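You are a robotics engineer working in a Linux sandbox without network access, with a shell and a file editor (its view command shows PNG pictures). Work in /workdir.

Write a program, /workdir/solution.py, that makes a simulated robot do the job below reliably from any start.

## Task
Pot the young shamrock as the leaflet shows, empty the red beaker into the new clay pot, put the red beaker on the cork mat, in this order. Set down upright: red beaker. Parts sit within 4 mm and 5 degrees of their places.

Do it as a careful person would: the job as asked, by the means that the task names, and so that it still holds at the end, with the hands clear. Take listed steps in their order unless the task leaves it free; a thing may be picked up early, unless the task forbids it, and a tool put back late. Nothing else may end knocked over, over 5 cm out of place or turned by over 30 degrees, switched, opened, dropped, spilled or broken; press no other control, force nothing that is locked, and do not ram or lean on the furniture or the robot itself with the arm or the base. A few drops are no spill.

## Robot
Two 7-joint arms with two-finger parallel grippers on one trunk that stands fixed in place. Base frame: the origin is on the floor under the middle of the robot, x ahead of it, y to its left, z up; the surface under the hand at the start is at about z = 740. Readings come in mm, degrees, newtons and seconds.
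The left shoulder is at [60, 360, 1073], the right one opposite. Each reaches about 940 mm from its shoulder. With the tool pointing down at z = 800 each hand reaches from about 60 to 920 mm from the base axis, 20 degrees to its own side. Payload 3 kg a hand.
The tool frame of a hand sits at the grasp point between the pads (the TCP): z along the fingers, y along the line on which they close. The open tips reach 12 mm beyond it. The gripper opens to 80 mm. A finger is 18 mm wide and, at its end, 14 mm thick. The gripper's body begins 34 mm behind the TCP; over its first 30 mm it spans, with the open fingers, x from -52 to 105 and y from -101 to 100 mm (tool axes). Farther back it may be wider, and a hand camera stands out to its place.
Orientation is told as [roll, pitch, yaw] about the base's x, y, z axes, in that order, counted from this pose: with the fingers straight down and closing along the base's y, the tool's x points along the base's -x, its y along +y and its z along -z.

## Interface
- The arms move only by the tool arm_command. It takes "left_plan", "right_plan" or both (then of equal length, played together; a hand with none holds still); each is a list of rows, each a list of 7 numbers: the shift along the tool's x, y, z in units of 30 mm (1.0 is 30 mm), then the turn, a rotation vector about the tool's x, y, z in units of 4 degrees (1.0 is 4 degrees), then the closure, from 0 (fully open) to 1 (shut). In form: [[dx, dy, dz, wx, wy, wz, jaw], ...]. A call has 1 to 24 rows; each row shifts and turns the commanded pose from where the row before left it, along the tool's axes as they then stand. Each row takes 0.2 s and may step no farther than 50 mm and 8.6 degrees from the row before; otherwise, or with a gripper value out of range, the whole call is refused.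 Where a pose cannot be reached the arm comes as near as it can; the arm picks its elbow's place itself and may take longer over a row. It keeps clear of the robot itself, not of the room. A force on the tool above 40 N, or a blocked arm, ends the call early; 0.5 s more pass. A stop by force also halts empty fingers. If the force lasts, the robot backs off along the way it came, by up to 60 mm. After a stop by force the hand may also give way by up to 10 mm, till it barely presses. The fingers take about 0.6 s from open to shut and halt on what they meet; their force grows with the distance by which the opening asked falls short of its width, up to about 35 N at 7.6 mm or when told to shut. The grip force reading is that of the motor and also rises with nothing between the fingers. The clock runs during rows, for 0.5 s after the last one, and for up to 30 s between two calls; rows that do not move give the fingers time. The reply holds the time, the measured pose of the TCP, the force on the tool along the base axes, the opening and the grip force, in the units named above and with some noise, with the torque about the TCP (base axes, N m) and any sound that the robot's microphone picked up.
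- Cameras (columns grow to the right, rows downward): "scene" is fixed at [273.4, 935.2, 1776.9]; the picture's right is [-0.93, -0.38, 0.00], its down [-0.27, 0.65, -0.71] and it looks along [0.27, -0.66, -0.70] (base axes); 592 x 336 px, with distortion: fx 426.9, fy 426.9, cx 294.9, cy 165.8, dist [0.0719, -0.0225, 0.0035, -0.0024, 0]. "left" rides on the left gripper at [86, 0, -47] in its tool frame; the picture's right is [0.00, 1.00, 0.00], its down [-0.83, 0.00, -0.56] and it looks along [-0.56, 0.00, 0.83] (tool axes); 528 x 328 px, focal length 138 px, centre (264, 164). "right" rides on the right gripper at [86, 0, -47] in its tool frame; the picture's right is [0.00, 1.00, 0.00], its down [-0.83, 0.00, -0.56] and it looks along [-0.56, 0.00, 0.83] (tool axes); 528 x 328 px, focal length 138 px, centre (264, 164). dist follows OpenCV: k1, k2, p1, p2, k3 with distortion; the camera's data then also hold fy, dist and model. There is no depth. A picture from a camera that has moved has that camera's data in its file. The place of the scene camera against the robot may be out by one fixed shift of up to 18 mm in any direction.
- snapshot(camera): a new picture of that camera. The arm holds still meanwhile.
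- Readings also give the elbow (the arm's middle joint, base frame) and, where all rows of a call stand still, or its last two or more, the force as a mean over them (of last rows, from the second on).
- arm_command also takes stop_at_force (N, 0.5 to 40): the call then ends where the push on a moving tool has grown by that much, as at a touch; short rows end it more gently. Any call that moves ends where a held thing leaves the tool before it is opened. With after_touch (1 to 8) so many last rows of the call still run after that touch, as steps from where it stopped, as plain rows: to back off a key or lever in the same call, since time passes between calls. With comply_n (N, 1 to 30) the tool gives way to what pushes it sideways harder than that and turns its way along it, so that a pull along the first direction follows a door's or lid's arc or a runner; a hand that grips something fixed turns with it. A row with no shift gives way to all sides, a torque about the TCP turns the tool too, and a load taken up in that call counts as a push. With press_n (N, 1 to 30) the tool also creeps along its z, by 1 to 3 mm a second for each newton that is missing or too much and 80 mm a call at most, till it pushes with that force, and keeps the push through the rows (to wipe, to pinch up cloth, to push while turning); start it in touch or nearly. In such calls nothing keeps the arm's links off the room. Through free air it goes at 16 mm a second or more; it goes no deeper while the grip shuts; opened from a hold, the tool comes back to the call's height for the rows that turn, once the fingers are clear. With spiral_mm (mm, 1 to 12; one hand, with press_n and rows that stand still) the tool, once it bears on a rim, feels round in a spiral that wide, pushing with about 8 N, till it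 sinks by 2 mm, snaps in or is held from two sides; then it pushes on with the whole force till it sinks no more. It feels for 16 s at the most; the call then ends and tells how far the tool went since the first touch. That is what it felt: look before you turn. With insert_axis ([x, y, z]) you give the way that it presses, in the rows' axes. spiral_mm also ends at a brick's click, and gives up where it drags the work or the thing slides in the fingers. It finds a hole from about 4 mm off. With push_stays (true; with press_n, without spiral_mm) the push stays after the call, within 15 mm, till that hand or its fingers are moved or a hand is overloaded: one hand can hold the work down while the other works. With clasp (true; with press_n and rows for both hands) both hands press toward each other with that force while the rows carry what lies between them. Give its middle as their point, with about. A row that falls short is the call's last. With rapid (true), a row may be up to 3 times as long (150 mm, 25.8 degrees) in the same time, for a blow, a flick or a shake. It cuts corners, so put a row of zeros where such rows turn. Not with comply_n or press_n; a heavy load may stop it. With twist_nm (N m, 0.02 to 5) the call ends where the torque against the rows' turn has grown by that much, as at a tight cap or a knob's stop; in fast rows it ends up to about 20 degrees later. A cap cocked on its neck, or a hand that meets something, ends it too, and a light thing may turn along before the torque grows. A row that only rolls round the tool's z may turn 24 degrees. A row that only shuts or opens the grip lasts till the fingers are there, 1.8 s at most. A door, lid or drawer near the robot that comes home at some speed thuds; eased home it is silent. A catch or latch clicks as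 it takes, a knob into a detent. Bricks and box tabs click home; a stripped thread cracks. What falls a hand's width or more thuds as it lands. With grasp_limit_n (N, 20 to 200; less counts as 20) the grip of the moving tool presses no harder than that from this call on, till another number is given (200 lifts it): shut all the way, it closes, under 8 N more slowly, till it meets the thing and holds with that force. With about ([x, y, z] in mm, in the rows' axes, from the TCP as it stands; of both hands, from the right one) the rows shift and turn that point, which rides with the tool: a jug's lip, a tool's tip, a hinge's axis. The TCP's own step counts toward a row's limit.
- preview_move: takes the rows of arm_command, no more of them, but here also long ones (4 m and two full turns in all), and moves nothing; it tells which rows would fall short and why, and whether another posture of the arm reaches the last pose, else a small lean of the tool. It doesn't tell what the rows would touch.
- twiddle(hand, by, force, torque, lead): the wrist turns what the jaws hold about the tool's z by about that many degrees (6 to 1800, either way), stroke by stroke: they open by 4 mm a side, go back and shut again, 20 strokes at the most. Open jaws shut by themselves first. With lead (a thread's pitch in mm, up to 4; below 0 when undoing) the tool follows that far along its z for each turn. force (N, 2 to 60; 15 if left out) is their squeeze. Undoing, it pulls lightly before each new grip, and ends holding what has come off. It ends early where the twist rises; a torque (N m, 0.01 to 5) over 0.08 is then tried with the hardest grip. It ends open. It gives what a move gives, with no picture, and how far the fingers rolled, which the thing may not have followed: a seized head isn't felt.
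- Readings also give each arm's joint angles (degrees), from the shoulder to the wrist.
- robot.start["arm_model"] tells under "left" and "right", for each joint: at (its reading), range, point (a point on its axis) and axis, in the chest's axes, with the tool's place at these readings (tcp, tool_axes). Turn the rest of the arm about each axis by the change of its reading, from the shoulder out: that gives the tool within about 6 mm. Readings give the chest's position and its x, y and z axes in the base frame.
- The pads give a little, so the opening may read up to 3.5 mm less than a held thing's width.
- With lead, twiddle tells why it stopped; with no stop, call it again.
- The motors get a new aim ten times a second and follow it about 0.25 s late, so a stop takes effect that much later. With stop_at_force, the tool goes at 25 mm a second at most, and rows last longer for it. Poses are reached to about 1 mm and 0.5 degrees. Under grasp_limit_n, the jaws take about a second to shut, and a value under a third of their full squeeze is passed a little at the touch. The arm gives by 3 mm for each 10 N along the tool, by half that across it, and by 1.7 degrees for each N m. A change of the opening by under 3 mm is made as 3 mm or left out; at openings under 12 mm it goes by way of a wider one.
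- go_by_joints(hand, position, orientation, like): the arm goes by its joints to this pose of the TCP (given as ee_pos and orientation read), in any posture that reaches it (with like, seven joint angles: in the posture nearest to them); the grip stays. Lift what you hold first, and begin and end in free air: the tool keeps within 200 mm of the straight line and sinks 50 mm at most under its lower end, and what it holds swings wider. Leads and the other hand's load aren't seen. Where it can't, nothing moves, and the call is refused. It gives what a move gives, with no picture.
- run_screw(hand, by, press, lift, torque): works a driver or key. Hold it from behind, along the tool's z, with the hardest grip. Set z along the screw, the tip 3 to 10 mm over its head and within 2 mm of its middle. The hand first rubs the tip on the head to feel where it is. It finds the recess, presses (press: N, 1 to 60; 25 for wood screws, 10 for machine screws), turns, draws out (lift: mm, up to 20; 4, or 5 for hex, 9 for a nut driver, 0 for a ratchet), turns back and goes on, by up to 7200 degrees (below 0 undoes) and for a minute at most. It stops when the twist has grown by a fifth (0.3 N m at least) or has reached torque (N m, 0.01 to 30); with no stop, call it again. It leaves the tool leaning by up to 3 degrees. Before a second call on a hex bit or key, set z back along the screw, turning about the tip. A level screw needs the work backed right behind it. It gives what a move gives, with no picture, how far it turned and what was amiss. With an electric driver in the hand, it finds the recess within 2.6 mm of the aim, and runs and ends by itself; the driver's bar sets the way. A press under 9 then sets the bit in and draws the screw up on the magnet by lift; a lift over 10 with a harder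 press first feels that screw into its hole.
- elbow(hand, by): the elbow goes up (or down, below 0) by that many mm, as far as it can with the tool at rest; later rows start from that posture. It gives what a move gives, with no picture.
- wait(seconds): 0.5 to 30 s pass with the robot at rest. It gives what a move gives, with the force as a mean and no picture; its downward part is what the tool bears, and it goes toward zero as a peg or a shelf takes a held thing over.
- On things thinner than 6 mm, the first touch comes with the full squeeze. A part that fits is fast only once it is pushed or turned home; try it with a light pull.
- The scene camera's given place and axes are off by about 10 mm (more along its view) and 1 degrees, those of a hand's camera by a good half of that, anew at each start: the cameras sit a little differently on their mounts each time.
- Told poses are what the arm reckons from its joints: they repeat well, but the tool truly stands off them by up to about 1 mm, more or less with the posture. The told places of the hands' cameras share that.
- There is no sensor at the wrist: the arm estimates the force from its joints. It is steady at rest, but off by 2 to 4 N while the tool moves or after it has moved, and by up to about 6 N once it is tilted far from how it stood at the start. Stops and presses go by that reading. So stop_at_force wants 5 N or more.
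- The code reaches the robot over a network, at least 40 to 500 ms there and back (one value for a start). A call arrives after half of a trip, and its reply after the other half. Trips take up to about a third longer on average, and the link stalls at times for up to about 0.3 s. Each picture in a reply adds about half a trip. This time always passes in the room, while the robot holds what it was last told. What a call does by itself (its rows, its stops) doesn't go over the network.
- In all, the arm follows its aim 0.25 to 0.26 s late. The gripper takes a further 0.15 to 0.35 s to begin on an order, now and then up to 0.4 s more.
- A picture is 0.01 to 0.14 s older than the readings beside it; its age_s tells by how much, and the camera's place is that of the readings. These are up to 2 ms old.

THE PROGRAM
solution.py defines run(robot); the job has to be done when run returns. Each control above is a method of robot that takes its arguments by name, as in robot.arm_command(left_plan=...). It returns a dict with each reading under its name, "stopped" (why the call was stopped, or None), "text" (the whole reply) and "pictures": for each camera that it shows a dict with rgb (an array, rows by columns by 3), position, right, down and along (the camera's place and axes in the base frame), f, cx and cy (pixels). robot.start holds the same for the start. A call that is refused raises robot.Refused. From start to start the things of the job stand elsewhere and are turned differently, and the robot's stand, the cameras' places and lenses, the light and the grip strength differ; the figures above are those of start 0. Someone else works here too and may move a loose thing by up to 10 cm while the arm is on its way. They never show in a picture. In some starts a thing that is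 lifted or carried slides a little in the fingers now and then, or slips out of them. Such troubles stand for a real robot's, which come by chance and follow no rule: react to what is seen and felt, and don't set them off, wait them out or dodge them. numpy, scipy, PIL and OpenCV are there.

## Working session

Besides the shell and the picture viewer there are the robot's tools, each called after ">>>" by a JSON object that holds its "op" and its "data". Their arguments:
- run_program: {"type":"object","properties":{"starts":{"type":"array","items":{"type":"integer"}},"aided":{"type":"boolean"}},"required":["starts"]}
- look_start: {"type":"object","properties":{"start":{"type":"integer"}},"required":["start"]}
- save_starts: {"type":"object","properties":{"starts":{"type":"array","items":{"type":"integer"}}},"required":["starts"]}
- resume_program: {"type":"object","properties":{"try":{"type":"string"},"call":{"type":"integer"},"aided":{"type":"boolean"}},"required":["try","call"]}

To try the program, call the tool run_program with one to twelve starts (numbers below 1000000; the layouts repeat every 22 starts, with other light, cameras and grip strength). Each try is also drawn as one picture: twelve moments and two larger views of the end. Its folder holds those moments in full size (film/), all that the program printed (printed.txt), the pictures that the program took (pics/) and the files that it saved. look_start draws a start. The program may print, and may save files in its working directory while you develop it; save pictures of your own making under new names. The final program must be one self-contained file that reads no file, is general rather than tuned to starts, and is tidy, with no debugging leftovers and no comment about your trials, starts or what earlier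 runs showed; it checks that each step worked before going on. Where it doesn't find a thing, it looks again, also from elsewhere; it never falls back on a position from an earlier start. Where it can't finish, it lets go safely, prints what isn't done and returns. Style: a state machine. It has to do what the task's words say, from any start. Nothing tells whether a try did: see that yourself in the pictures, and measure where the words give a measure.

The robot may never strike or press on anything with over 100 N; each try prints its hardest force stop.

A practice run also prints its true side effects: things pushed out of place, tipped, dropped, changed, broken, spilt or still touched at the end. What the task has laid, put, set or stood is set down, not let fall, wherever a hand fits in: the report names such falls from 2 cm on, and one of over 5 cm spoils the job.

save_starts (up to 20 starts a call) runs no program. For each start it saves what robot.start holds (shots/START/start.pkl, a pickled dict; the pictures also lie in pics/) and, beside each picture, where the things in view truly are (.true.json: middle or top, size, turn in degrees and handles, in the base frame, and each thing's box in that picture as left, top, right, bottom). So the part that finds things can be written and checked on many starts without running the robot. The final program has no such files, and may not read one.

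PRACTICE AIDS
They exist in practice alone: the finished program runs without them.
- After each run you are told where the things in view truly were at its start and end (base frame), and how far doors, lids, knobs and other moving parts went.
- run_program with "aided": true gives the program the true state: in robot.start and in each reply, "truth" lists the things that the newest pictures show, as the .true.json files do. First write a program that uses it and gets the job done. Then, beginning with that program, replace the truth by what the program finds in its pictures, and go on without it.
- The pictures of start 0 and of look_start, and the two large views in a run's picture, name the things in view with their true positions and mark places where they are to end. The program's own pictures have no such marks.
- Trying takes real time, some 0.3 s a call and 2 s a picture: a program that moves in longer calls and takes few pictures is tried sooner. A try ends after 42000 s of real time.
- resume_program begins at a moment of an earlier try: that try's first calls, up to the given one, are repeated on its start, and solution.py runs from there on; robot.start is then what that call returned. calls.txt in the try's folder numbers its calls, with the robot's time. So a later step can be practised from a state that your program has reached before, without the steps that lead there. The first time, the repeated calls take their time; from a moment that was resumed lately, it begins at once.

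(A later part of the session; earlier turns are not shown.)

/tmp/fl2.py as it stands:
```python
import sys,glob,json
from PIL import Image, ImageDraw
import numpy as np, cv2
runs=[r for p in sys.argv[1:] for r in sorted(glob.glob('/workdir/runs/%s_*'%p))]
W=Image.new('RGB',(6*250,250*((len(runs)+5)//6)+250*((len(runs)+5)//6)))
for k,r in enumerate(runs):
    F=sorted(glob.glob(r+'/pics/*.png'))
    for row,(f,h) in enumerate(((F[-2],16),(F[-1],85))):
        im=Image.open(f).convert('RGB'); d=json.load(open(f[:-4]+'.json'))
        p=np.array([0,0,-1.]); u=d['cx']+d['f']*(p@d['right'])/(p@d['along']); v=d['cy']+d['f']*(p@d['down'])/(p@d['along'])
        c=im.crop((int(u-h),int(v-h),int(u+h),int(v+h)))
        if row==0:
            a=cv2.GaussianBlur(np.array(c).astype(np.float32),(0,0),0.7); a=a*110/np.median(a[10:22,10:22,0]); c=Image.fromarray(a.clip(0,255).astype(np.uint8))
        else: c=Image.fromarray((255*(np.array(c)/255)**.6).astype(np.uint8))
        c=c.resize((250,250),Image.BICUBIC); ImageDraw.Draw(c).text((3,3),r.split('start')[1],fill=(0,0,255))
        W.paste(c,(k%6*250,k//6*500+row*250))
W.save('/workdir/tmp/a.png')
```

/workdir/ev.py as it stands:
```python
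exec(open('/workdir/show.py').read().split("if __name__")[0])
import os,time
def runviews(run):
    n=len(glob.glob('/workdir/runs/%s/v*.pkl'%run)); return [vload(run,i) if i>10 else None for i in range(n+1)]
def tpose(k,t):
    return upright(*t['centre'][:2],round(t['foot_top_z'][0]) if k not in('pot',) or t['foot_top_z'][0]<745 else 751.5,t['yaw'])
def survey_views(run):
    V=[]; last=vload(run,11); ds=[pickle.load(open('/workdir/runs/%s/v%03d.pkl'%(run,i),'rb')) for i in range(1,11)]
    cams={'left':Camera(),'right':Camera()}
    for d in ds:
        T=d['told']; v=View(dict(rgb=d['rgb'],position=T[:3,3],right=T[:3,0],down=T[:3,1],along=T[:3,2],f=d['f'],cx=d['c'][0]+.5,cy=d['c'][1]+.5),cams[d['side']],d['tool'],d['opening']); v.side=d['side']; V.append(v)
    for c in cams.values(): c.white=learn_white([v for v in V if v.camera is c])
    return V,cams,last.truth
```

>>> {"op": "run_program", "data": {"starts": [1101,1097], "aided": true}}

```text
start 1101: the program ran to its end; ended at 1031 s after 541 calls; force stops 0; side effects: none; picture: runs/202_start1101/film.png
truly, at the start (base frame, mm): wooden pot stand middle [815.0, -55.0, 750.0], turned -97.0 degrees; yellow name label middle [632.0, -222.0, 769.0], turned -104.0 degrees; glazed saucer middle [592.0, 110.0, 753.0], turned 177.0 degrees; new clay pot middle [826.0, 201.0, 783.0], turned -81.0 degrees; drainage disc middle [592.0, 293.0, 746.0], turned -47.0 degrees; coir disc middle [780.0, 340.0, 747.0], turned 86.0 degrees; young shamrock middle [804.0, -223.0, 763.0], turned 8.0 degrees; red beaker middle [842.0, -348.0, 810.0], turned -130.0 degrees; cork mat top [652.0, -360.0, 745.0], turned 30.0 degrees
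truly, at the end (base frame, mm): wooden pot stand middle [789.0, -69.0, 750.0], turned -97.0 degrees; yellow name label middle [702.0, -57.0, 769.0], turned -97.0 degrees; glazed saucer middle [805.0, -71.0, 759.0], turned 172.0 degrees; new clay pot middle [805.0, -70.0, 795.0], turned -107.0 degrees; young shamrock middle [804.0, -70.0, 807.0], turned 9.0 degrees; red beaker middle [653.0, -359.0, 816.0], turned -130.0 degrees; cork mat top [652.0, -360.0, 745.0], turned 30.0 degrees
truly, parts that move: second young leaf tuft turns from -45 (shut) to 60 (open) degrees: 0 at the start, -21.3 to 0 on the way, -0.6 at the end; third young leaf tuft turns from -45 (shut) to 60 (open) degrees: 0 at the start, 0 to 0.1 on the way, 0.1 at the end; first young leaf tuft turns from -45 (shut) to 60 (open) degrees: 0 at the start, 0 to 0.5 on the way, 0.5 at the end; fourth young leaf tuft turns from -45 (shut) to 60 (open) degrees: 0 at the start, -11.9 to 0 on the way, -0.6 at the end; fifth young leaf tuft turns from -45 (shut) to 60 (open) degrees: 0 at the start, 0 to 0 on the way, 0 at the end
HIGH ['soil', 'soil', 'beaker']
slide -34.4 ['soil', 'soil', 'beaker'] 0
slide 6.3 ['soil', 'beaker'] 0
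slide 1.6 ['soil', 'beaker'] 0
slide 3.4 ['soil', 'beaker'] 0
slide 6.6 ['beaker'] 0
HIGH ['beaker']
slide -33.4 ['beaker'] 0
slide -6.4 ['beaker'] 0
slide 1.6 ['beaker'] 0

start 1097: the program ran to its end; ended at 705 s after 352 calls; force stops 0; side effects: none; picture: runs/202_start1097/film.png
truly, at the start (base frame, mm): wooden pot stand middle [766.0, 30.0, 750.0], turned -2.0 degrees; yellow name label middle [616.0, -68.0, 769.0], turned -73.0 degrees; glazed saucer middle [581.0, 285.0, 753.0], turned -114.0 degrees; new clay pot middle [802.0, 271.0, 783.0], turned -66.0 degrees; drainage disc middle [566.0, 469.0, 746.0], turned 144.0 degrees; coir disc middle [919.0, 421.0, 747.0], turned 4.0 degrees; young shamrock middle [877.0, -241.0, 763.0], turned 70.0 degrees; red beaker middle [754.0, -204.0, 810.0], turned -40.0 degrees; cork mat top [777.0, -384.0, 745.0], turned -10.0 degrees; little label block middle [616.0, -68.0, 750.0], turned -73.0 degrees; second young leaf tuft middle [851.0, -232.0, 834.0], turned to 0.0 degrees (shut -45.0, open 60.0); third young leaf tuft middle [861.0, -262.0, 838.0], turned to 0.0 degrees (shut -45.0, open 60.0); first young leaf tuft middle [879.0, -212.0, 830.0], turned to 0.0 degrees (shut -45.0, open 60.0); fourth young leaf tuft middle [891.0, -263.0, 836.0], turned to 0.0 degrees (shut -45.0, open 60.0)
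truly, at the end (base frame, mm): wooden pot stand middle [766.0, 30.0, 750.0], turned -2.0 degrees; yellow name label middle [763.0, -57.0, 769.0], turned -2.0 degrees; glazed saucer middle [767.0, 45.0, 759.0], turned -146.0 degrees; new clay pot middle [766.0, 47.0, 795.0], turned -82.0 degrees; coir disc middle [767.0, 47.0, 777.0], turned -28.0 degrees; young shamrock middle [768.0, 46.0, 807.0], turned 88.0 degrees; red beaker middle [778.0, -384.0, 816.0], turned -53.0 degrees; cork mat top [777.0, -384.0, 745.0], turned -10.0 degrees
truly, parts that move: second young leaf tuft turns from -45 (shut) to 60 (open) degrees: 0 at the start, -21.1 to 0 on the way, -0.6 at the end; third young leaf tuft turns from -45 (shut) to 60 (open) degrees: 0 at the start, -0.3 to 0 on the way, -0.1 at the end; first young leaf tuft turns from -45 (shut) to 60 (open) degrees: 0 at the start, 0 to 0 on the way, -0 at the end; fourth young leaf tuft turns from -45 (shut) to 60 (open) degrees: 0 at the start, -12.3 to 0 on the way, -0.7 at the end; fifth young leaf tuft turns from -45 (shut) to 60 (open) degrees: 0 at the start, 0 to 0 on the way, 0 at the end
HIGH ['label', 'soil', 'soil', 'beaker']
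slide -33.2 ['label', 'soil', 'soil', 'beaker'] 0
```

```bash
cd /workdir && cp tmp/clean_202.py solution.py; for f in runs/202_*/printed.txt; do echo $f; cat $f | tr '\n' ';'; echo; done
```

```text
runs/202_start1097/printed.txt
HIGH ['label', 'soil', 'soil', 'beaker'];slide -33.2 ['label', 'soil', 'soil', 'beaker'] 0;
runs/202_start1101/printed.txt
HIGH ['soil', 'soil', 'beaker'];slide -34.4 ['soil', 'soil', 'beaker'] 0;slide 6.3 ['soil', 'beaker'] 0;slide 1.6 ['soil', 'beaker'] 0;slide 3.4 ['soil', 'beaker'] 0;slide 6.6 ['beaker'] 0;HIGH ['beaker'];slide -33.4 ['beaker'] 0;slide -6.4 ['beaker'] 0;slide 1.6 ['beaker'] 0;
```

```bash
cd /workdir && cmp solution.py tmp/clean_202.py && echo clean
```

```text
clean
```

>>> {"op": "run_program", "data": {"starts": [1102,1103,1104,1105,1106,1107,1108,1109,1110,1111]}}

```text
start 1102: the program ran to its end; ended at 601 s after 314 calls; force stops 0; side effects: none; picture: runs/203_start1102/film.png
truly, at the start (base frame, mm): wooden pot stand middle [787.0, 32.0, 750.0], turned 7.0 degrees; yellow name label middle [623.0, -75.0, 769.0], turned -109.0 degrees; glazed saucer middle [629.0, 288.0, 753.0], turned 36.0 degrees; new clay pot middle [857.0, 389.0, 783.0], turned 113.0 degrees; drainage disc middle [569.0, 468.0, 746.0], turned 135.0 degrees; coir disc middle [691.0, 504.0, 747.0], turned -70.0 degrees; young shamrock middle [805.0, -151.0, 763.0], turned 12.0 degrees; red beaker middle [783.0, -391.0, 810.0], turned 35.0 degrees; cork mat top [647.0, -246.0, 745.0], turned -43.0 degrees; third young leaf tuft middle [780.0, -150.0, 838.0], turned to 0.0 degrees (shut -45.0, open 60.0); fourth young leaf tuft middle [794.0, -176.0, 836.0], turned to 0.0 degrees (shut -45.0, open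 60.0); second young leaf tuft middle [799.0, -124.0, 834.0], turned to 0.0 degrees (shut -45.0, open 60.0); fifth young leaf tuft middle [825.0, -170.0, 834.0], turned to 0.0 degrees (shut -45.0, open 60.0); first young leaf tuft middle [831.0, -138.0, 830.0], turned to 0.0 degrees (shut -45.0, open 60.0); cork mat middle [647.0, -246.0, 743.0], turned -43.0 degrees
truly, at the end (base frame, mm): wooden pot stand middle [787.0, 32.0, 750.0], turned 7.0 degrees; yellow name label middle [798.0, -55.0, 769.0], turned 6.0 degrees; glazed saucer middle [784.0, 47.0, 759.0], turned 48.0 degrees; new clay pot middle [785.0, 48.0, 795.0], turned 90.0 degrees; coir disc middle [786.0, 47.0, 777.0], turned -103.0 degrees; young shamrock middle [786.0, 48.0, 807.0], turned 23.0 degrees; red beaker middle [649.0, -245.0, 816.0], turned 46.0 degrees; cork mat top [648.0, -246.0, 745.0], turned -43.0 degrees
truly, parts that move: third young leaf tuft turns from -45 (shut) to 60 (open) degrees: 0 at the start, -0.4 to 0 on the way, -0.4 at the end; fourth young leaf tuft turns from -45 (shut) to 60 (open) degrees: 0 at the start, -11.2 to 0 on the way, -0.7 at the end; second young leaf tuft turns from -45 (shut) to 60 (open) degrees: 0 at the start, -21.8 to 0 on the way, -0.6 at the end; fifth young leaf tuft turns from -45 (shut) to 60 (open) degrees: 0 at the start, 0 to 0 on the way, -0 at the end; first young leaf tuft turns from -45 (shut) to 60 (open) degrees: 0 at the start, 0 to 0 on the way, -0 at the end

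start 1103: the program ran to its end; ended at 681 s after 311 calls; force stops 0; side effects: none; picture: runs/203_start1103/film.png
truly, at the start (base frame, mm): wooden pot stand middle [741.0, 21.0, 750.0], turned -89.0 degrees; yellow name label middle [632.0, -127.0, 769.0], turned -100.0 degrees; glazed saucer middle [639.0, 272.0, 753.0], turned -81.0 degrees; new clay pot middle [852.0, 247.0, 783.0], turned -76.0 degrees; drainage disc middle [782.0, 441.0, 746.0], turned -102.0 degrees; coir disc middle [615.0, 434.0, 747.0], turned 7.0 degrees; young shamrock middle [670.0, -422.0, 763.0], turned 180.0 degrees; red beaker middle [753.0, -165.0, 810.0], turned 157.0 degrees; cork mat top [625.0, -265.0, 745.0], turned -118.0 degrees
truly, at the end (base frame, mm): wooden pot stand middle [741.0, 20.0, 750.0], turned -89.0 degrees; yellow name label middle [654.0, 18.0, 769.0], turned -89.0 degrees; glazed saucer middle [756.0, 21.0, 759.0], turned -124.0 degrees; new clay pot middle [755.0, 21.0, 795.0], turned -86.0 degrees; young shamrock middle [758.0, 20.0, 807.0], turned 120.0 degrees; red beaker middle [625.0, -264.0, 816.0], turned 7.0 degrees; cork mat top [624.0, -265.0, 745.0], turned -118.0 degrees
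truly, parts that move: first young leaf tuft turns from -45 (shut) to 60 (open) degrees: 0 at the start, 0 to 0.9 on the way, 0.5 at the end; fifth young leaf tuft turns from -45 (shut) to 60 (open) degrees: 0 at the start, -0.7 to 0 on the way, -0.7 at the end; second young leaf tuft turns from -45 (shut) to 60 (open) degrees: 0 at the start, -21.9 to 0 on the way, -0.5 at the end; third young leaf tuft turns from -45 (shut) to 60 (open) degrees: 0 at the start, -0.4 to 0 on the way, -0.1 at the end; fourth young leaf tuft turns from -45 (shut) to 60 (open) degrees: 0 at the start, -12.9 to 0 on the way, -0.6 at the end

start 1104: the program ran to its end; ended at 663 s after 313 calls; force stops 0; side effects: none; picture: runs/203_start1104/film.png
truly, at the start (base frame, mm): wooden pot stand middle [677.0, 43.0, 750.0], turned -63.0 degrees; yellow name label middle [623.0, -138.0, 769.0], turned -99.0 degrees; glazed saucer middle [651.0, 270.0, 753.0], turned -168.0 degrees; new clay pot middle [854.0, 396.0, 783.0], turned 87.0 degrees; drainage disc middle [583.0, 440.0, 746.0], turned -116.0 degrees; coir disc middle [717.0, 411.0, 747.0], turned 50.0 degrees; young shamrock middle [745.0, -314.0, 763.0], turned 125.0 degrees; red beaker middle [787.0, -162.0, 810.0], turned 85.0 degrees; cork mat top [589.0, -290.0, 745.0], turned -87.0 degrees; second young leaf tuft middle [723.0, -330.0, 834.0], turned to 0.0 degrees (shut -45.0, open 60.0); first young leaf tuft middle [722.0, -295.0, 830.0], turned to 0.0 degrees (shut -45.0, open 60.0); fifth young leaf tuft middle [754.0, -288.0, 834.0], turned to 0.0 degrees (shut -45.0, open 60.0); third young leaf tuft middle [754.0, -338.0, 838.0], turned to 0.0 degrees (shut -45.0, open 60.0);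 fourth young leaf tuft middle [772.0, -314.0, 836.0], turned to 0.0 degrees (shut -45.0, open 60.0); cork mat middle [589.0, -290.0, 743.0], turned -87.0 degrees
truly, at the end (base frame, mm): wooden pot stand middle [677.0, 42.0, 750.0], turned -63.0 degrees; yellow name label middle [600.0, 2.0, 769.0], turned -63.0 degrees; glazed saucer middle [691.0, 51.0, 759.0], turned 159.0 degrees; new clay pot middle [692.0, 50.0, 795.0], turned 52.0 degrees; young shamrock middle [691.0, 50.0, 807.0], turned 153.0 degrees; red beaker middle [590.0, -289.0, 816.0], turned -32.0 degrees; cork mat top [589.0, -290.0, 745.0], turned -87.0 degrees
truly, parts that move: second young leaf tuft turns from -45 (shut) to 60 (open) degrees: 0 at the start, -18.2 to 0 on the way, -0.6 at the end; first young leaf tuft turns from -45 (shut) to 60 (open) degrees: 0 at the start, -1.7 to 0 on the way, -0.7 at the end; fifth young leaf tuft turns from -45 (shut) to 60 (open) degrees: 0 at the start, -28.7 to 0 on the way, -0.6 at the end; third young leaf tuft turns from -45 (shut) to 60 (open) degrees: 0 at the start, -1.2 to 0 on the way, -0.7 at the end; fourth young leaf tuft turns from -45 (shut) to 60 (open) degrees: 0 at the start, 0 to 0 on the way, -0 at the end

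start 1105: the program ran to its end; ended at 781 s after 429 calls; force stops 0; side effects: none; picture: runs/203_start1105/film.png
truly, at the start (base frame, mm): wooden pot stand middle [825.0, -74.0, 750.0], turned -103.0 degrees; yellow name label middle [619.0, -177.0, 769.0], turned -100.0 degrees; glazed saucer middle [604.0, 239.0, 753.0], turned -179.0 degrees; new clay pot middle [765.0, 288.0, 783.0], turned 89.0 degrees; drainage disc middle [590.0, 386.0, 746.0], turned -158.0 degrees; coir disc middle [742.0, 449.0, 747.0], turned -146.0 degrees; young shamrock middle [622.0, -1.0, 763.0], turned 142.0 degrees; red beaker middle [863.0, -316.0, 810.0], turned 91.0 degrees; cork mat top [653.0, -369.0, 745.0], turned -50.0 degrees; fifth young leaf tuft middle [624.0, 27.0, 834.0], turned to 0.0 degrees (shut -45.0, open 60.0); first young leaf tuft middle [595.0, 11.0, 830.0], turned to 0.0 degrees (shut -45.0, open 60.0); fourth young leaf tuft middle [648.0, 7.0, 836.0], turned to 0.0 degrees (shut -45.0, open 60.0); second young leaf tuft middle [605.0, -23.0, 834.0], turned to 0.0 degrees (shut -45.0, open 60.0); little label block middle [619.0, -177.0, 750.0], turned -100.0 degrees; third young leaf tuft middle [637.0, -21.0, 838.0], turned to 0.0 degrees (shut -45.0, open 60.0); cork mat middle [653.0, -369.0, 743.0], turned -50.0 degrees
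truly, at the end (base frame, mm): wooden pot stand middle [800.0, -89.0, 750.0], turned -103.0 degrees; yellow name label middle [714.0, -70.0, 769.0], turned -103.0 degrees; glazed saucer middle [816.0, -91.0, 759.0], turned 136.0 degrees; new clay pot middle [816.0, -92.0, 795.0], turned 60.0 degrees; young shamrock middle [817.0, -91.0, 807.0], turned 128.0 degrees; red beaker middle [655.0, -368.0, 816.0], turned 71.0 degrees; cork mat top [653.0, -369.0, 745.0], turned -50.0 degrees
truly, parts that move: fifth young leaf tuft turns from -45 (shut) to 60 (open) degrees: 0 at the start, -28.5 to 0 on the way, -0.4 at the end; first young leaf tuft turns from -45 (shut) to 60 (open) degrees: 0 at the start, -1.5 to 0 on the way, -0.7 at the end; fourth young leaf tuft turns from -45 (shut) to 60 (open) degrees: 0 at the start, 0 to 0 on the way, -0 at the end; second young leaf tuft turns from -45 (shut) to 60 (open) degrees: 0 at the start, -17.9 to 0 on the way, -0.7 at the end; third young leaf tuft turns from -45 (shut) to 60 (open) degrees: 0 at the start, 0 to 0 on the way, -0 at the end

start 1106: the program ran to its end; ended at 741 s after 353 calls; force stops 0; side effects: none; picture: runs/203_start1106/film.png
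truly, at the start (base frame, mm): wooden pot stand middle [777.0, -128.0, 750.0], turned 170.0 degrees; yellow name label middle [591.0, -256.0, 769.0], turned -67.0 degrees; glazed saucer middle [579.0, 125.0, 753.0], turned 49.0 degrees; new clay pot middle [823.0, 127.0, 783.0], turned -66.0 degrees; drainage disc middle [587.0, -81.0, 746.0], turned -30.0 degrees; coir disc middle [802.0, 365.0, 747.0], turned -135.0 degrees; young shamrock middle [851.0, -303.0, 763.0], turned -164.0 degrees; red beaker middle [774.0, -474.0, 810.0], turned 117.0 degrees; cork mat top [608.0, -420.0, 745.0], turned -1.0 degrees; cork mat middle [608.0, -420.0, 743.0], turned -1.0 degrees; little label block middle [591.0, -256.0, 750.0], turned -67.0 degrees; first young leaf tuft middle [826.0, -318.0, 830.0], turned to 0.0 degrees (shut -45.0, open 60.0); fifth young leaf tuft middle [830.0, -286.0, 834.0], turned to 0.0 degrees (shut -45.0, open 60.0); second young leaf tuft middle [859.0, -329.0, 834.0], turned to 0.0 degrees (shut -45.0, open 60.0); fourth young leaf tuft middle [860.0, -278.0, 836.0], turned to 0.0 degrees (shut -45.0, open 60.0); third young leaf tuft middle [876.0, -303.0, 838.0], turned to 0.0 degrees (shut -45.0, open 60.0)
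truly, at the end (base frame, mm): wooden pot stand middle [778.0, -128.0, 750.0], turned -177.0 degrees; yellow name label middle [773.0, -41.0, 769.0], turned -177.0 degrees; glazed saucer middle [780.0, -146.0, 759.0], turned 39.0 degrees; new clay pot middle [778.0, -143.0, 795.0], turned -76.0 degrees; young shamrock middle [779.0, -145.0, 807.0], turned -155.0 degrees; red beaker middle [609.0, -420.0, 816.0], turned 100.0 degrees; cork mat top [608.0, -420.0, 745.0], turned -1.0 degrees; cork mat middle [608.0, -420.0, 743.0], turned -1.0 degrees
truly, parts that move: first young leaf tuft turns from -45 (shut) to 60 (open) degrees: 0 at the start, -1.9 to 0 on the way, -0.7 at the end; fifth young leaf tuft turns from -45 (shut) to 60 (open) degrees: 0 at the start, -31.4 to 0 on the way, -0.6 at the end; second young leaf tuft turns from -45 (shut) to 60 (open) degrees: 0 at the start, -18.1 to 0 on the way, -0.6 at the end; fourth young leaf tuft turns from -45 (shut) to 60 (open) degrees: 0 at the start, 0 to 0 on the way, 0 at the end; third young leaf tuft turns from -45 (shut) to 60 (open) degrees: 0 at the start, 0 to 0 on the way, 0 at the end

start 1107: the program ran to its end; ended at 702 s after 353 calls; force stops 0; side effects: none; picture: runs/203_start1107/film.png
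truly, at the start (base frame, mm): wooden pot stand middle [790.0, 17.0, 750.0], turned -84.0 degrees; yellow name label middle [616.0, -98.0, 769.0], turned -112.0 degrees; glazed saucer middle [758.0, 406.0, 753.0], turned 171.0 degrees; new clay pot middle [734.0, 223.0, 783.0], turned -177.0 degrees; drainage disc middle [604.0, 92.0, 746.0], turned 88.0 degrees; coir disc middle [615.0, 495.0, 747.0], turned -107.0 degrees; young shamrock middle [840.0, -154.0, 763.0], turned 45.0 degrees; red beaker middle [663.0, -397.0, 810.0], turned 152.0 degrees; cork mat top [588.0, -211.0, 745.0], turned 91.0 degrees
truly, at the end (base frame, mm): wooden pot stand middle [765.0, 33.0, 750.0], turned -83.0 degrees; yellow name label middle [678.0, 22.0, 769.0], turned -83.0 degrees; glazed saucer middle [782.0, 34.0, 759.0], turned 163.0 degrees; new clay pot middle [782.0, 34.0, 795.0], turned 147.0 degrees; young shamrock middle [781.0, 34.0, 807.0], turned 66.0 degrees; red beaker middle [591.0, -211.0, 816.0], turned 168.0 degrees; cork mat top [588.0, -211.0, 745.0], turned 91.0 degrees
truly, parts that move: second young leaf tuft turns from -45 (shut) to 60 (open) degrees: 0 at the start, -21.2 to 0 on the way, -0.6 at the end; third young leaf tuft turns from -45 (shut) to 60 (open) degrees: 0 at the start, -0.7 to 0.5 on the way, -0.7 at the end; first young leaf tuft turns from -45 (shut) to 60 (open) degrees: 0 at the start, 0 to 0 on the way, -0 at the end; fifth young leaf tuft turns from -45 (shut) to 60 (open) degrees: 0 at the start, 0 to 0 on the way, -0 at the end; fourth young leaf tuft turns from -45 (shut) to 60 (open) degrees: 0 at the start, -12.9 to 0 on the way, -0.7 at the end

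start 1108: the program ran to its end; ended at 759 s after 345 calls; force stops 0; side effects: none; picture: runs/203_start1108/film.png
truly, at the start (base frame, mm): wooden pot stand middle [644.0, -73.0, 750.0], turned -92.0 degrees; yellow name label middle [609.0, -264.0, 769.0], turned -98.0 degrees; glazed saucer middle [855.0, 298.0, 753.0], turned -52.0 degrees; new clay pot middle [633.0, 181.0, 783.0], turned 176.0 degrees; drainage disc middle [805.0, 76.0, 746.0], turned 131.0 degrees; coir disc middle [857.0, -25.0, 747.0], turned -115.0 degrees; young shamrock middle [901.0, -130.0, 763.0], turned -116.0 degrees; red beaker middle [705.0, -257.0, 810.0], turned -72.0 degrees; cork mat top [732.0, -480.0, 745.0], turned -73.0 degrees; little label block middle [609.0, -264.0, 750.0], turned -98.0 degrees; fifth young leaf tuft middle [873.0, -134.0, 834.0], turned to 0.0 degrees (shut -45.0, open 60.0); first young leaf tuft middle [895.0, -159.0, 830.0], turned to 0.0 degrees (shut -45.0, open 60.0)
truly, at the end (base frame, mm): wooden pot stand middle [644.0, -73.0, 750.0], turned -92.0 degrees; yellow name label middle [556.0, -70.0, 769.0], turned -92.0 degrees; glazed saucer middle [658.0, -75.0, 759.0], turned -96.0 degrees; new clay pot middle [659.0, -75.0, 795.0], turned -170.0 degrees; young shamrock middle [661.0, -75.0, 807.0], turned -57.0 degrees; red beaker middle [731.0, -484.0, 816.0], turned 143.0 degrees; cork mat top [732.0, -480.0, 745.0], turned -73.0 degrees
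truly, parts that move: fifth young leaf tuft turns from -45 (shut) to 60 (open) degrees: 0 at the start, -28.2 to 0.9 on the way, -0.6 at the end; first young leaf tuft turns from -45 (shut) to 60 (open) degrees: 0 at the start, -19 to 0 on the way, -0.2 at the end; fourth young leaf tuft turns from -45 (shut) to 60 (open) degrees: 0 at the start, -27.6 to 0 on the way, -0.4 at the end; third young leaf tuft turns from -45 (shut) to 60 (open) degrees: 0 at the start, 0 to 7.8 on the way, 0.2 at the end; second young leaf tuft turns from -45 (shut) to 60 (open) degrees: 0 at the start, -17.6 to 0 on the way, -0.6 at the end

start 1109: the program ran to its end; ended at 618 s after 318 calls; force stops 0; side effects: none; picture: runs/203_start1109/film.png
truly, at the start (base frame, mm): wooden pot stand middle [608.0, 9.0, 750.0], turned -2.0 degrees; yellow name label middle [612.0, -154.0, 769.0], turned -101.0 degrees; glazed saucer middle [620.0, 215.0, 753.0], turned -87.0 degrees; new clay pot middle [828.0, 218.0, 783.0], turned -86.0 degrees; drainage disc middle [716.0, 346.0, 746.0], turned -166.0 degrees; coir disc middle [884.0, 352.0, 747.0], turned 17.0 degrees; young shamrock middle [746.0, 82.0, 763.0], turned -90.0 degrees; red beaker middle [750.0, -309.0, 810.0], turned -45.0 degrees; cork mat top [611.0, -377.0, 745.0], turned -118.0 degrees; fourth young leaf tuft middle [725.0, 98.0, 836.0], turned to 0.0 degrees (shut -45.0, open 60.0); fifth young leaf tuft middle [723.0, 67.0, 834.0], turned to 0.0 degrees (shut -45.0, open 60.0); third young leaf tuft middle [753.0, 107.0, 838.0], turned to 0.0 degrees (shut -45.0, open 60.0); second young leaf tuft middle [774.0, 83.0, 834.0], turned to 0.0 degrees (shut -45.0, open 60.0); first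 young leaf tuft middle [754.0, 54.0, 830.0], turned to 0.0 degrees (shut -45.0, open 60.0)
truly, at the end (base frame, mm): wooden pot stand middle [608.0, 9.0, 750.0], turned -2.0 degrees; yellow name label middle [604.0, -78.0, 769.0], turned -2.0 degrees; glazed saucer middle [608.0, 24.0, 759.0], turned -91.0 degrees; new clay pot middle [609.0, 25.0, 795.0], turned -134.0 degrees; coir disc middle [606.0, 25.0, 777.0], turned 18.0 degrees; young shamrock middle [607.0, 26.0, 807.0], turned -42.0 degrees; red beaker middle [611.0, -377.0, 816.0], turned 167.0 degrees; cork mat top [611.0, -377.0, 745.0], turned -118.0 degrees; cork mat middle [611.0, -377.0, 743.0], turned -118.0 degrees
truly, parts that move: fourth young leaf tuft turns from -45 (shut) to 60 (open) degrees: 0 at the start, 0 to 0 on the way, 0 at the end; fifth young leaf tuft turns from -45 (shut) to 60 (open) degrees: 0 at the start, -28.5 to 0 on the way, -0.5 at the end; third young leaf tuft turns from -45 (shut) to 60 (open) degrees: 0 at the start, 0 to 0 on the way, 0 at the end; second young leaf tuft turns from -45 (shut) to 60 (open) degrees: 0 at the start, -18 to 0 on the way, -0.6 at the end; first young leaf tuft turns from -45 (shut) to 60 (open) degrees: 0 at the start, -1.5 to 0 on the way, -0.6 at the end

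start 1110: the program ran to its end; ended at 737 s after 414 calls; force stops 0; side effects: none; picture: runs/203_start1110/film.png
truly, at the start (base frame, mm): wooden pot stand middle [811.0, -81.0, 750.0], turned -161.0 degrees; yellow name label middle [648.0, -86.0, 769.0], turned -95.0 degrees; glazed saucer middle [614.0, 257.0, 753.0], turned -95.0 degrees; new clay pot middle [815.0, 276.0, 783.0], turned 168.0 degrees; drainage disc middle [599.0, 392.0, 746.0], turned 75.0 degrees; coir disc middle [842.0, 442.0, 747.0], turned 24.0 degrees; young shamrock middle [781.0, -320.0, 763.0], turned 138.0 degrees; red beaker middle [557.0, -79.0, 810.0], turned -76.0 degrees; cork mat top [616.0, -222.0, 745.0], turned -95.0 degrees; first young leaf tuft middle [755.0, -307.0, 830.0], turned to 0.0 degrees (shut -45.0, open 60.0); second young leaf tuft middle [763.0, -341.0, 834.0], turned to 0.0 degrees (shut -45.0, open 60.0); fifth young leaf tuft middle [785.0, -293.0, 834.0], turned to 0.0 degrees (shut -45.0, open 60.0); third young leaf tuft middle [795.0, -342.0, 838.0], turned to 0.0 degrees (shut -45.0, open 60.0); fourth young leaf tuft middle [807.0, -315.0, 836.0], turned to 0.0 degrees (shut -45.0, open 60.0); cork mat middle [616.0, -222.0, 743.0], turned -95.0 degrees; little label block middle [648.0, -86.0, 750.0], turned -95.0 degrees
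truly, at the end (base frame, mm): wooden pot stand middle [811.0, -81.0, 750.0], turned -161.0 degrees; yellow name label middle [783.0, 2.0, 769.0], turned -161.0 degrees; glazed saucer middle [816.0, -96.0, 759.0], turned -137.0 degrees; new clay pot middle [815.0, -96.0, 795.0], turned 157.0 degrees; young shamrock middle [817.0, -97.0, 807.0], turned 149.0 degrees; red beaker middle [617.0, -222.0, 816.0], turned -101.0 degrees; cork mat top [615.0, -223.0, 745.0], turned -95.0 degrees
truly, parts that move: first young leaf tuft turns from -45 (shut) to 60 (open) degrees: 0 at the start, -1.2 to 0 on the way, -0.6 at the end; second young leaf tuft turns from -45 (shut) to 60 (open) degrees: 0 at the start, -17.1 to 0 on the way, -0.4 at the end; fifth young leaf tuft turns from -45 (shut) to 60 (open) degrees: 0 at the start, -31.4 to 0 on the way, -0.5 at the end; third young leaf tuft turns from -45 (shut) to 60 (open) degrees: 0 at the start, 0 to 0 on the way, -0 at the end; fourth young leaf tuft turns from -45 (shut) to 60 (open) degrees: 0 at the start, 0 to 0 on the way, 0 at the end

start 1111: the program ran to its end; ended at 864 s after 490 calls; force stops 0; side effects: none; picture: runs/203_start1111/film.png
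truly, at the start (base frame, mm): wooden pot stand middle [816.0, -64.0, 750.0], turned -80.0 degrees; yellow name label middle [618.0, -166.0, 769.0], turned -115.0 degrees; glazed saucer middle [624.0, 146.0, 753.0], turned -173.0 degrees; new clay pot middle [834.0, 158.0, 783.0], turned -66.0 degrees; drainage disc middle [648.0, 360.0, 746.0], turned -155.0 degrees; coir disc middle [553.0, 382.0, 747.0], turned 111.0 degrees; young shamrock middle [774.0, -291.0, 763.0], turned 130.0 degrees; red beaker middle [779.0, -395.0, 810.0], turned 159.0 degrees; cork mat top [638.0, -369.0, 745.0], turned -94.0 degrees; second young leaf tuft middle [753.0, -309.0, 834.0], turned to 0.0 degrees (shut -45.0, open 60.0); first young leaf tuft middle [750.0, -275.0, 830.0], turned to 0.0 degrees (shut -45.0, open 60.0); third young leaf tuft middle [784.0, -315.0, 838.0], turned to 0.0 degrees (shut -45.0, open 60.0); fifth young leaf tuft middle [782.0, -265.0, 834.0], turned to 0.0 degrees (shut -45.0, open 60.0); fourth young leaf tuft middle [801.0, -290.0, 836.0], turned to 0.0 degrees (shut -45.0, open 60.0); cork mat middle [638.0, -369.0, 743.0], turned -94.0 degrees
truly, at the end (base frame, mm): wooden pot stand middle [791.0, -80.0, 750.0], turned -80.0 degrees; yellow name label middle [705.0, -95.0, 769.0], turned -81.0 degrees; glazed saucer middle [806.0, -77.0, 759.0], turned 179.0 degrees; new clay pot middle [808.0, -78.0, 795.0], turned -85.0 degrees; young shamrock middle [807.0, -77.0, 807.0], turned 147.0 degrees; red beaker middle [639.0, -370.0, 816.0], turned 142.0 degrees; cork mat top [637.0, -370.0, 745.0], turned -94.0 degrees; cork mat middle [637.0, -370.0, 743.0], turned -94.0 degrees
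truly, parts that move: second young leaf tuft turns from -45 (shut) to 60 (open) degrees: 0 at the start, -18.9 to 0 on the way, -0.6 at the end; first young leaf tuft turns from -45 (shut) to 60 (open) degrees: 0 at the start, -0.7 to 0 on the way, -0.7 at the end; third young leaf tuft turns from -45 (shut) to 60 (open) degrees: 0 at the start, 0 to 0.1 on the way, 0.1 at the end; fifth young leaf tuft turns from -45 (shut) to 60 (open) degrees: 0 at the start, -34.2 to 0 on the way, -0.5 at the end; fourth young leaf tuft turns from -45 (shut) to 60 (open) degrees: 0 at the start, 0 to 0 on the way, -0 at the end
```

```bash
cd /workdir && cmp solution.py tmp/clean_202.py && echo same; wc -c runs/203_*/printed.txt; cat /tmp/ev.py | head -40; python3 /tmp/fl2.py 203
```

```text
same
0 runs/203_start1102/printed.txt
0 runs/203_start1103/printed.txt
0 runs/203_start1104/printed.txt
0 runs/203_start1105/printed.txt
0 runs/203_start1106/printed.txt
0 runs/203_start1107/printed.txt
0 runs/203_start1108/printed.txt
0 runs/203_start1109/printed.txt
0 runs/203_start1110/printed.txt
0 runs/203_start1111/printed.txt
0 total
import sys,numpy as np
# per line: start sx sy yaw | label x y yaw | saucer | pot | plant | beaker | mat [| disc]
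for l in sys.stdin:
    v=[float(x) for x in l.replace('|',' ').split()]
    if not v: continue
    s=np.array(v[1:3]); a=np.radians(v[3]); y=np.array([-np.sin(a),np.cos(a)]); seat=s+16*y; P=np.reshape(v[7:],(-1,2))
    d=lambda p,q:'%.1f'%np.linalg.norm(np.subtract(p,q))
    print(int(v[0]),'label',d(v[4:6],s-87.5*y),'%+d'%(v[6]-v[3]),'saucer',d(P[0],seat),'pot',d(P[1],seat),'plant',d(P[2],seat),'(to pot',d(P[2],P[1])+')','beaker',d(P[3],P[4]),*['disc '+d(p,seat) for p in P[5:]])
```

```bash
cd /workdir && python3 /tmp/ev.py <<'E'
1102 787 32 7 798 -55 6 784 47 785 48 786 48 649 -245 648 -246 786 47
1103 741 20 -89 654 18 -89 756 21 755 21 758 20 625 -264 624 -265
1104 677 42 -63 600 2 -63 691 51 692 50 691 50 590 -289 589 -290
1105 800 -89 -103 714 -70 -103 816 -91 816 -92 817 -91 655 -368 653 -369
1106 778 -128 -177 773 -41 -177 780 -146 778 -143 779 -145 609 -420 608 -420
1107 765 33 -83 678 22 -83 782 34 782 34 781 34 591 -211 588 -211
1108 644 -73 -92 556 -70 -92 658 -75 659 -75 661 -75 731 -484 732 -480
1109 608 9 -2 604 -78 -2 608 24 609 25 607 26 611 -377 611 -377 606 25
1110 811 -81 -161 783 2 -161 816 -96 815 -96 817 -97 617 -222 615 -223
1111 791 -80 -80 705 -95 -81 806 -77 808 -78 807 -77 639 -370 637 -370
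E
cat /tmp/fl2.py; ls runs/203_start1108 runs/203_start1108/pics | head -150
```

```text
1102 label 0.4 -1 saucer 1.4 pot 0.1 plant 1.0 (to pot 1.0) beaker 1.4 disc 1.3
1103 label 0.7 +0 saucer 1.2 pot 2.1 plant 1.0 (to pot 3.2) beaker 1.4
1104 label 1.0 +0 saucer 1.8 pot 1.0 plant 0.8 (to pot 1.0) beaker 1.4
1105 label 1.0 +0 saucer 1.7 pot 0.7 plant 2.1 (to pot 1.4) beaker 2.2
1106 label 0.6 +0 saucer 2.3 pot 1.3 plant 1.0 (to pot 2.2) beaker 1.0
1107 label 0.4 +0 saucer 1.5 pot 1.5 plant 1.0 (to pot 1.0) beaker 3.0
1108 label 0.6 +0 saucer 2.5 pot 1.7 plant 1.8 (to pot 2.0) beaker 4.1
1109 label 1.0 +0 saucer 1.1 pot 0.4 plant 1.9 (to pot 2.2) beaker 0.0 disc 2.6
1110 label 0.6 +0 saucer 0.2 pot 1.2 plant 1.2 (to pot 2.2) beaker 2.2
1111 label 0.3 -1 saucer 0.8 pot 1.5 plant 0.3 (to pot 1.4) beaker 2.0
import sys,glob,json
from PIL import Image, ImageDraw
import numpy as np, cv2
runs=[r for p in sys.argv[1:] for r in sorted(glob.glob('/workdir/runs/%s_*'%p))]
W=Image.new('RGB',(6*250,250*((len(runs)+5)//6)+250*((len(runs)+5)//6)))
for k,r in enumerate(runs):
    F=sorted(glob.glob(r+'/pics/*.png'))
    for row,(f,h) in enumerate(((F[-2],16),(F[-1],85))):
        im=Image.open(f).convert('RGB'); d=json.load(open(f[:-4]+'.json'))
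        p=np.array([0,0,-1.]); u=d['cx']+d['f']*(p@d['right'])/(p@d['along']); v=d['cy']+d['f']*(p@d['down'])/(p@d['along'])
        c=im.crop((int(u-h),int(v-h),int(u+h),int(v+h)))
        if row==0:
            a=cv2.GaussianBlur(np.array(c).astype(np.float32),(0,0),0.7); a=a*110/np.median(a[10:22,10:22,0]); c=Image.fromarray(a.clip(0,255).astype(np.uint8))
        else: c=Image.fromarray((255*(np.array(c)/255)**.6).astype(np.uint8))
        c=c.resize((250,250),Image.BICUBIC); ImageDraw.Draw(c).text((3,3),r.split('start')[1],fill=(0,0,255))
        W.paste(c,(k%6*250,k//6*500+row*250))
W.save('/workdir/tmp/a.png')
runs/203_start1108:
calls.txt
film
film.png
pics
printed.txt
solution.py

runs/203_start1108/pics:
000_left.json
000_left.png
000_right.json
000_right.png
000_scene.json
000_scene.png
005_left.json
005_left.png
007_left.json
007_left.png
010_left.json
010_left.png
012_left.json
012_left.png
015_left.json
015_left.png
020_right.json
020_right.png
022_right.json
022_right.png
025_right.json
025_right.png
027_right.json
027_right.png
030_right.json
030_right.png
037_right.json
037_right.png
047_left.json
047_left.png
049_left.json
049_left.png
051_left.json
051_left.png
056_left.json
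056_left.png
063_left.json
063_left.png
065_left.json
065_left.png
067_left.json
067_left.png
070_left.json
070_left.png
076_left.json
076_left.png
083_left.json
083_left.png
085_left.json
085_left.png
087_left.json
087_left.png
092_left.json
092_left.png
094_left.json
094_left.png
096_left.json
096_left.png
104_left.json
104_left.png
110_left.json
110_left.png
112_left.json
112_left.png
114_left.json
114_left.png
118_left.json
118_left.png
121_left.json
121_left.png
128_left.json
128_left.png
130_left.json
130_left.png
132_left.json
132_left.png
135_left.json
135_left.png
139_left.json
139_left.png
141_left.json
141_left.png
153_left.json
153_left.png
157_right.json
157_right.png
160_right.json
160_right.png
162_right.json
162_right.png
164_right.json
164_right.png
174_right.json
174_right.png
176_right.json
176_right.png
182_right.json
182_right.png
187_right.json
187_right.png
189_right.json
189_right.png
192_right.json
192_right.png
196_right.json
196_right.png
199_right.json
199_right.png
201_right.json
201_right.png
212_right.json
212_right.png
218_right.json
218_right.png
220_right.json
220_right.png
222_right.json
222_right.png
224_right.json
224_right.png
229_right.json
229_right.png
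231_right.json
231_right.png
233_right.json
233_right.png
235_right.json
235_right.png
243_right.json
243_right.png
250_left.json
250_left.png
252_left.json
252_left.png
255_left.json
255_left.png
259_left.json
259_left.png
261_left.json
261_left.png
270_left.json
```

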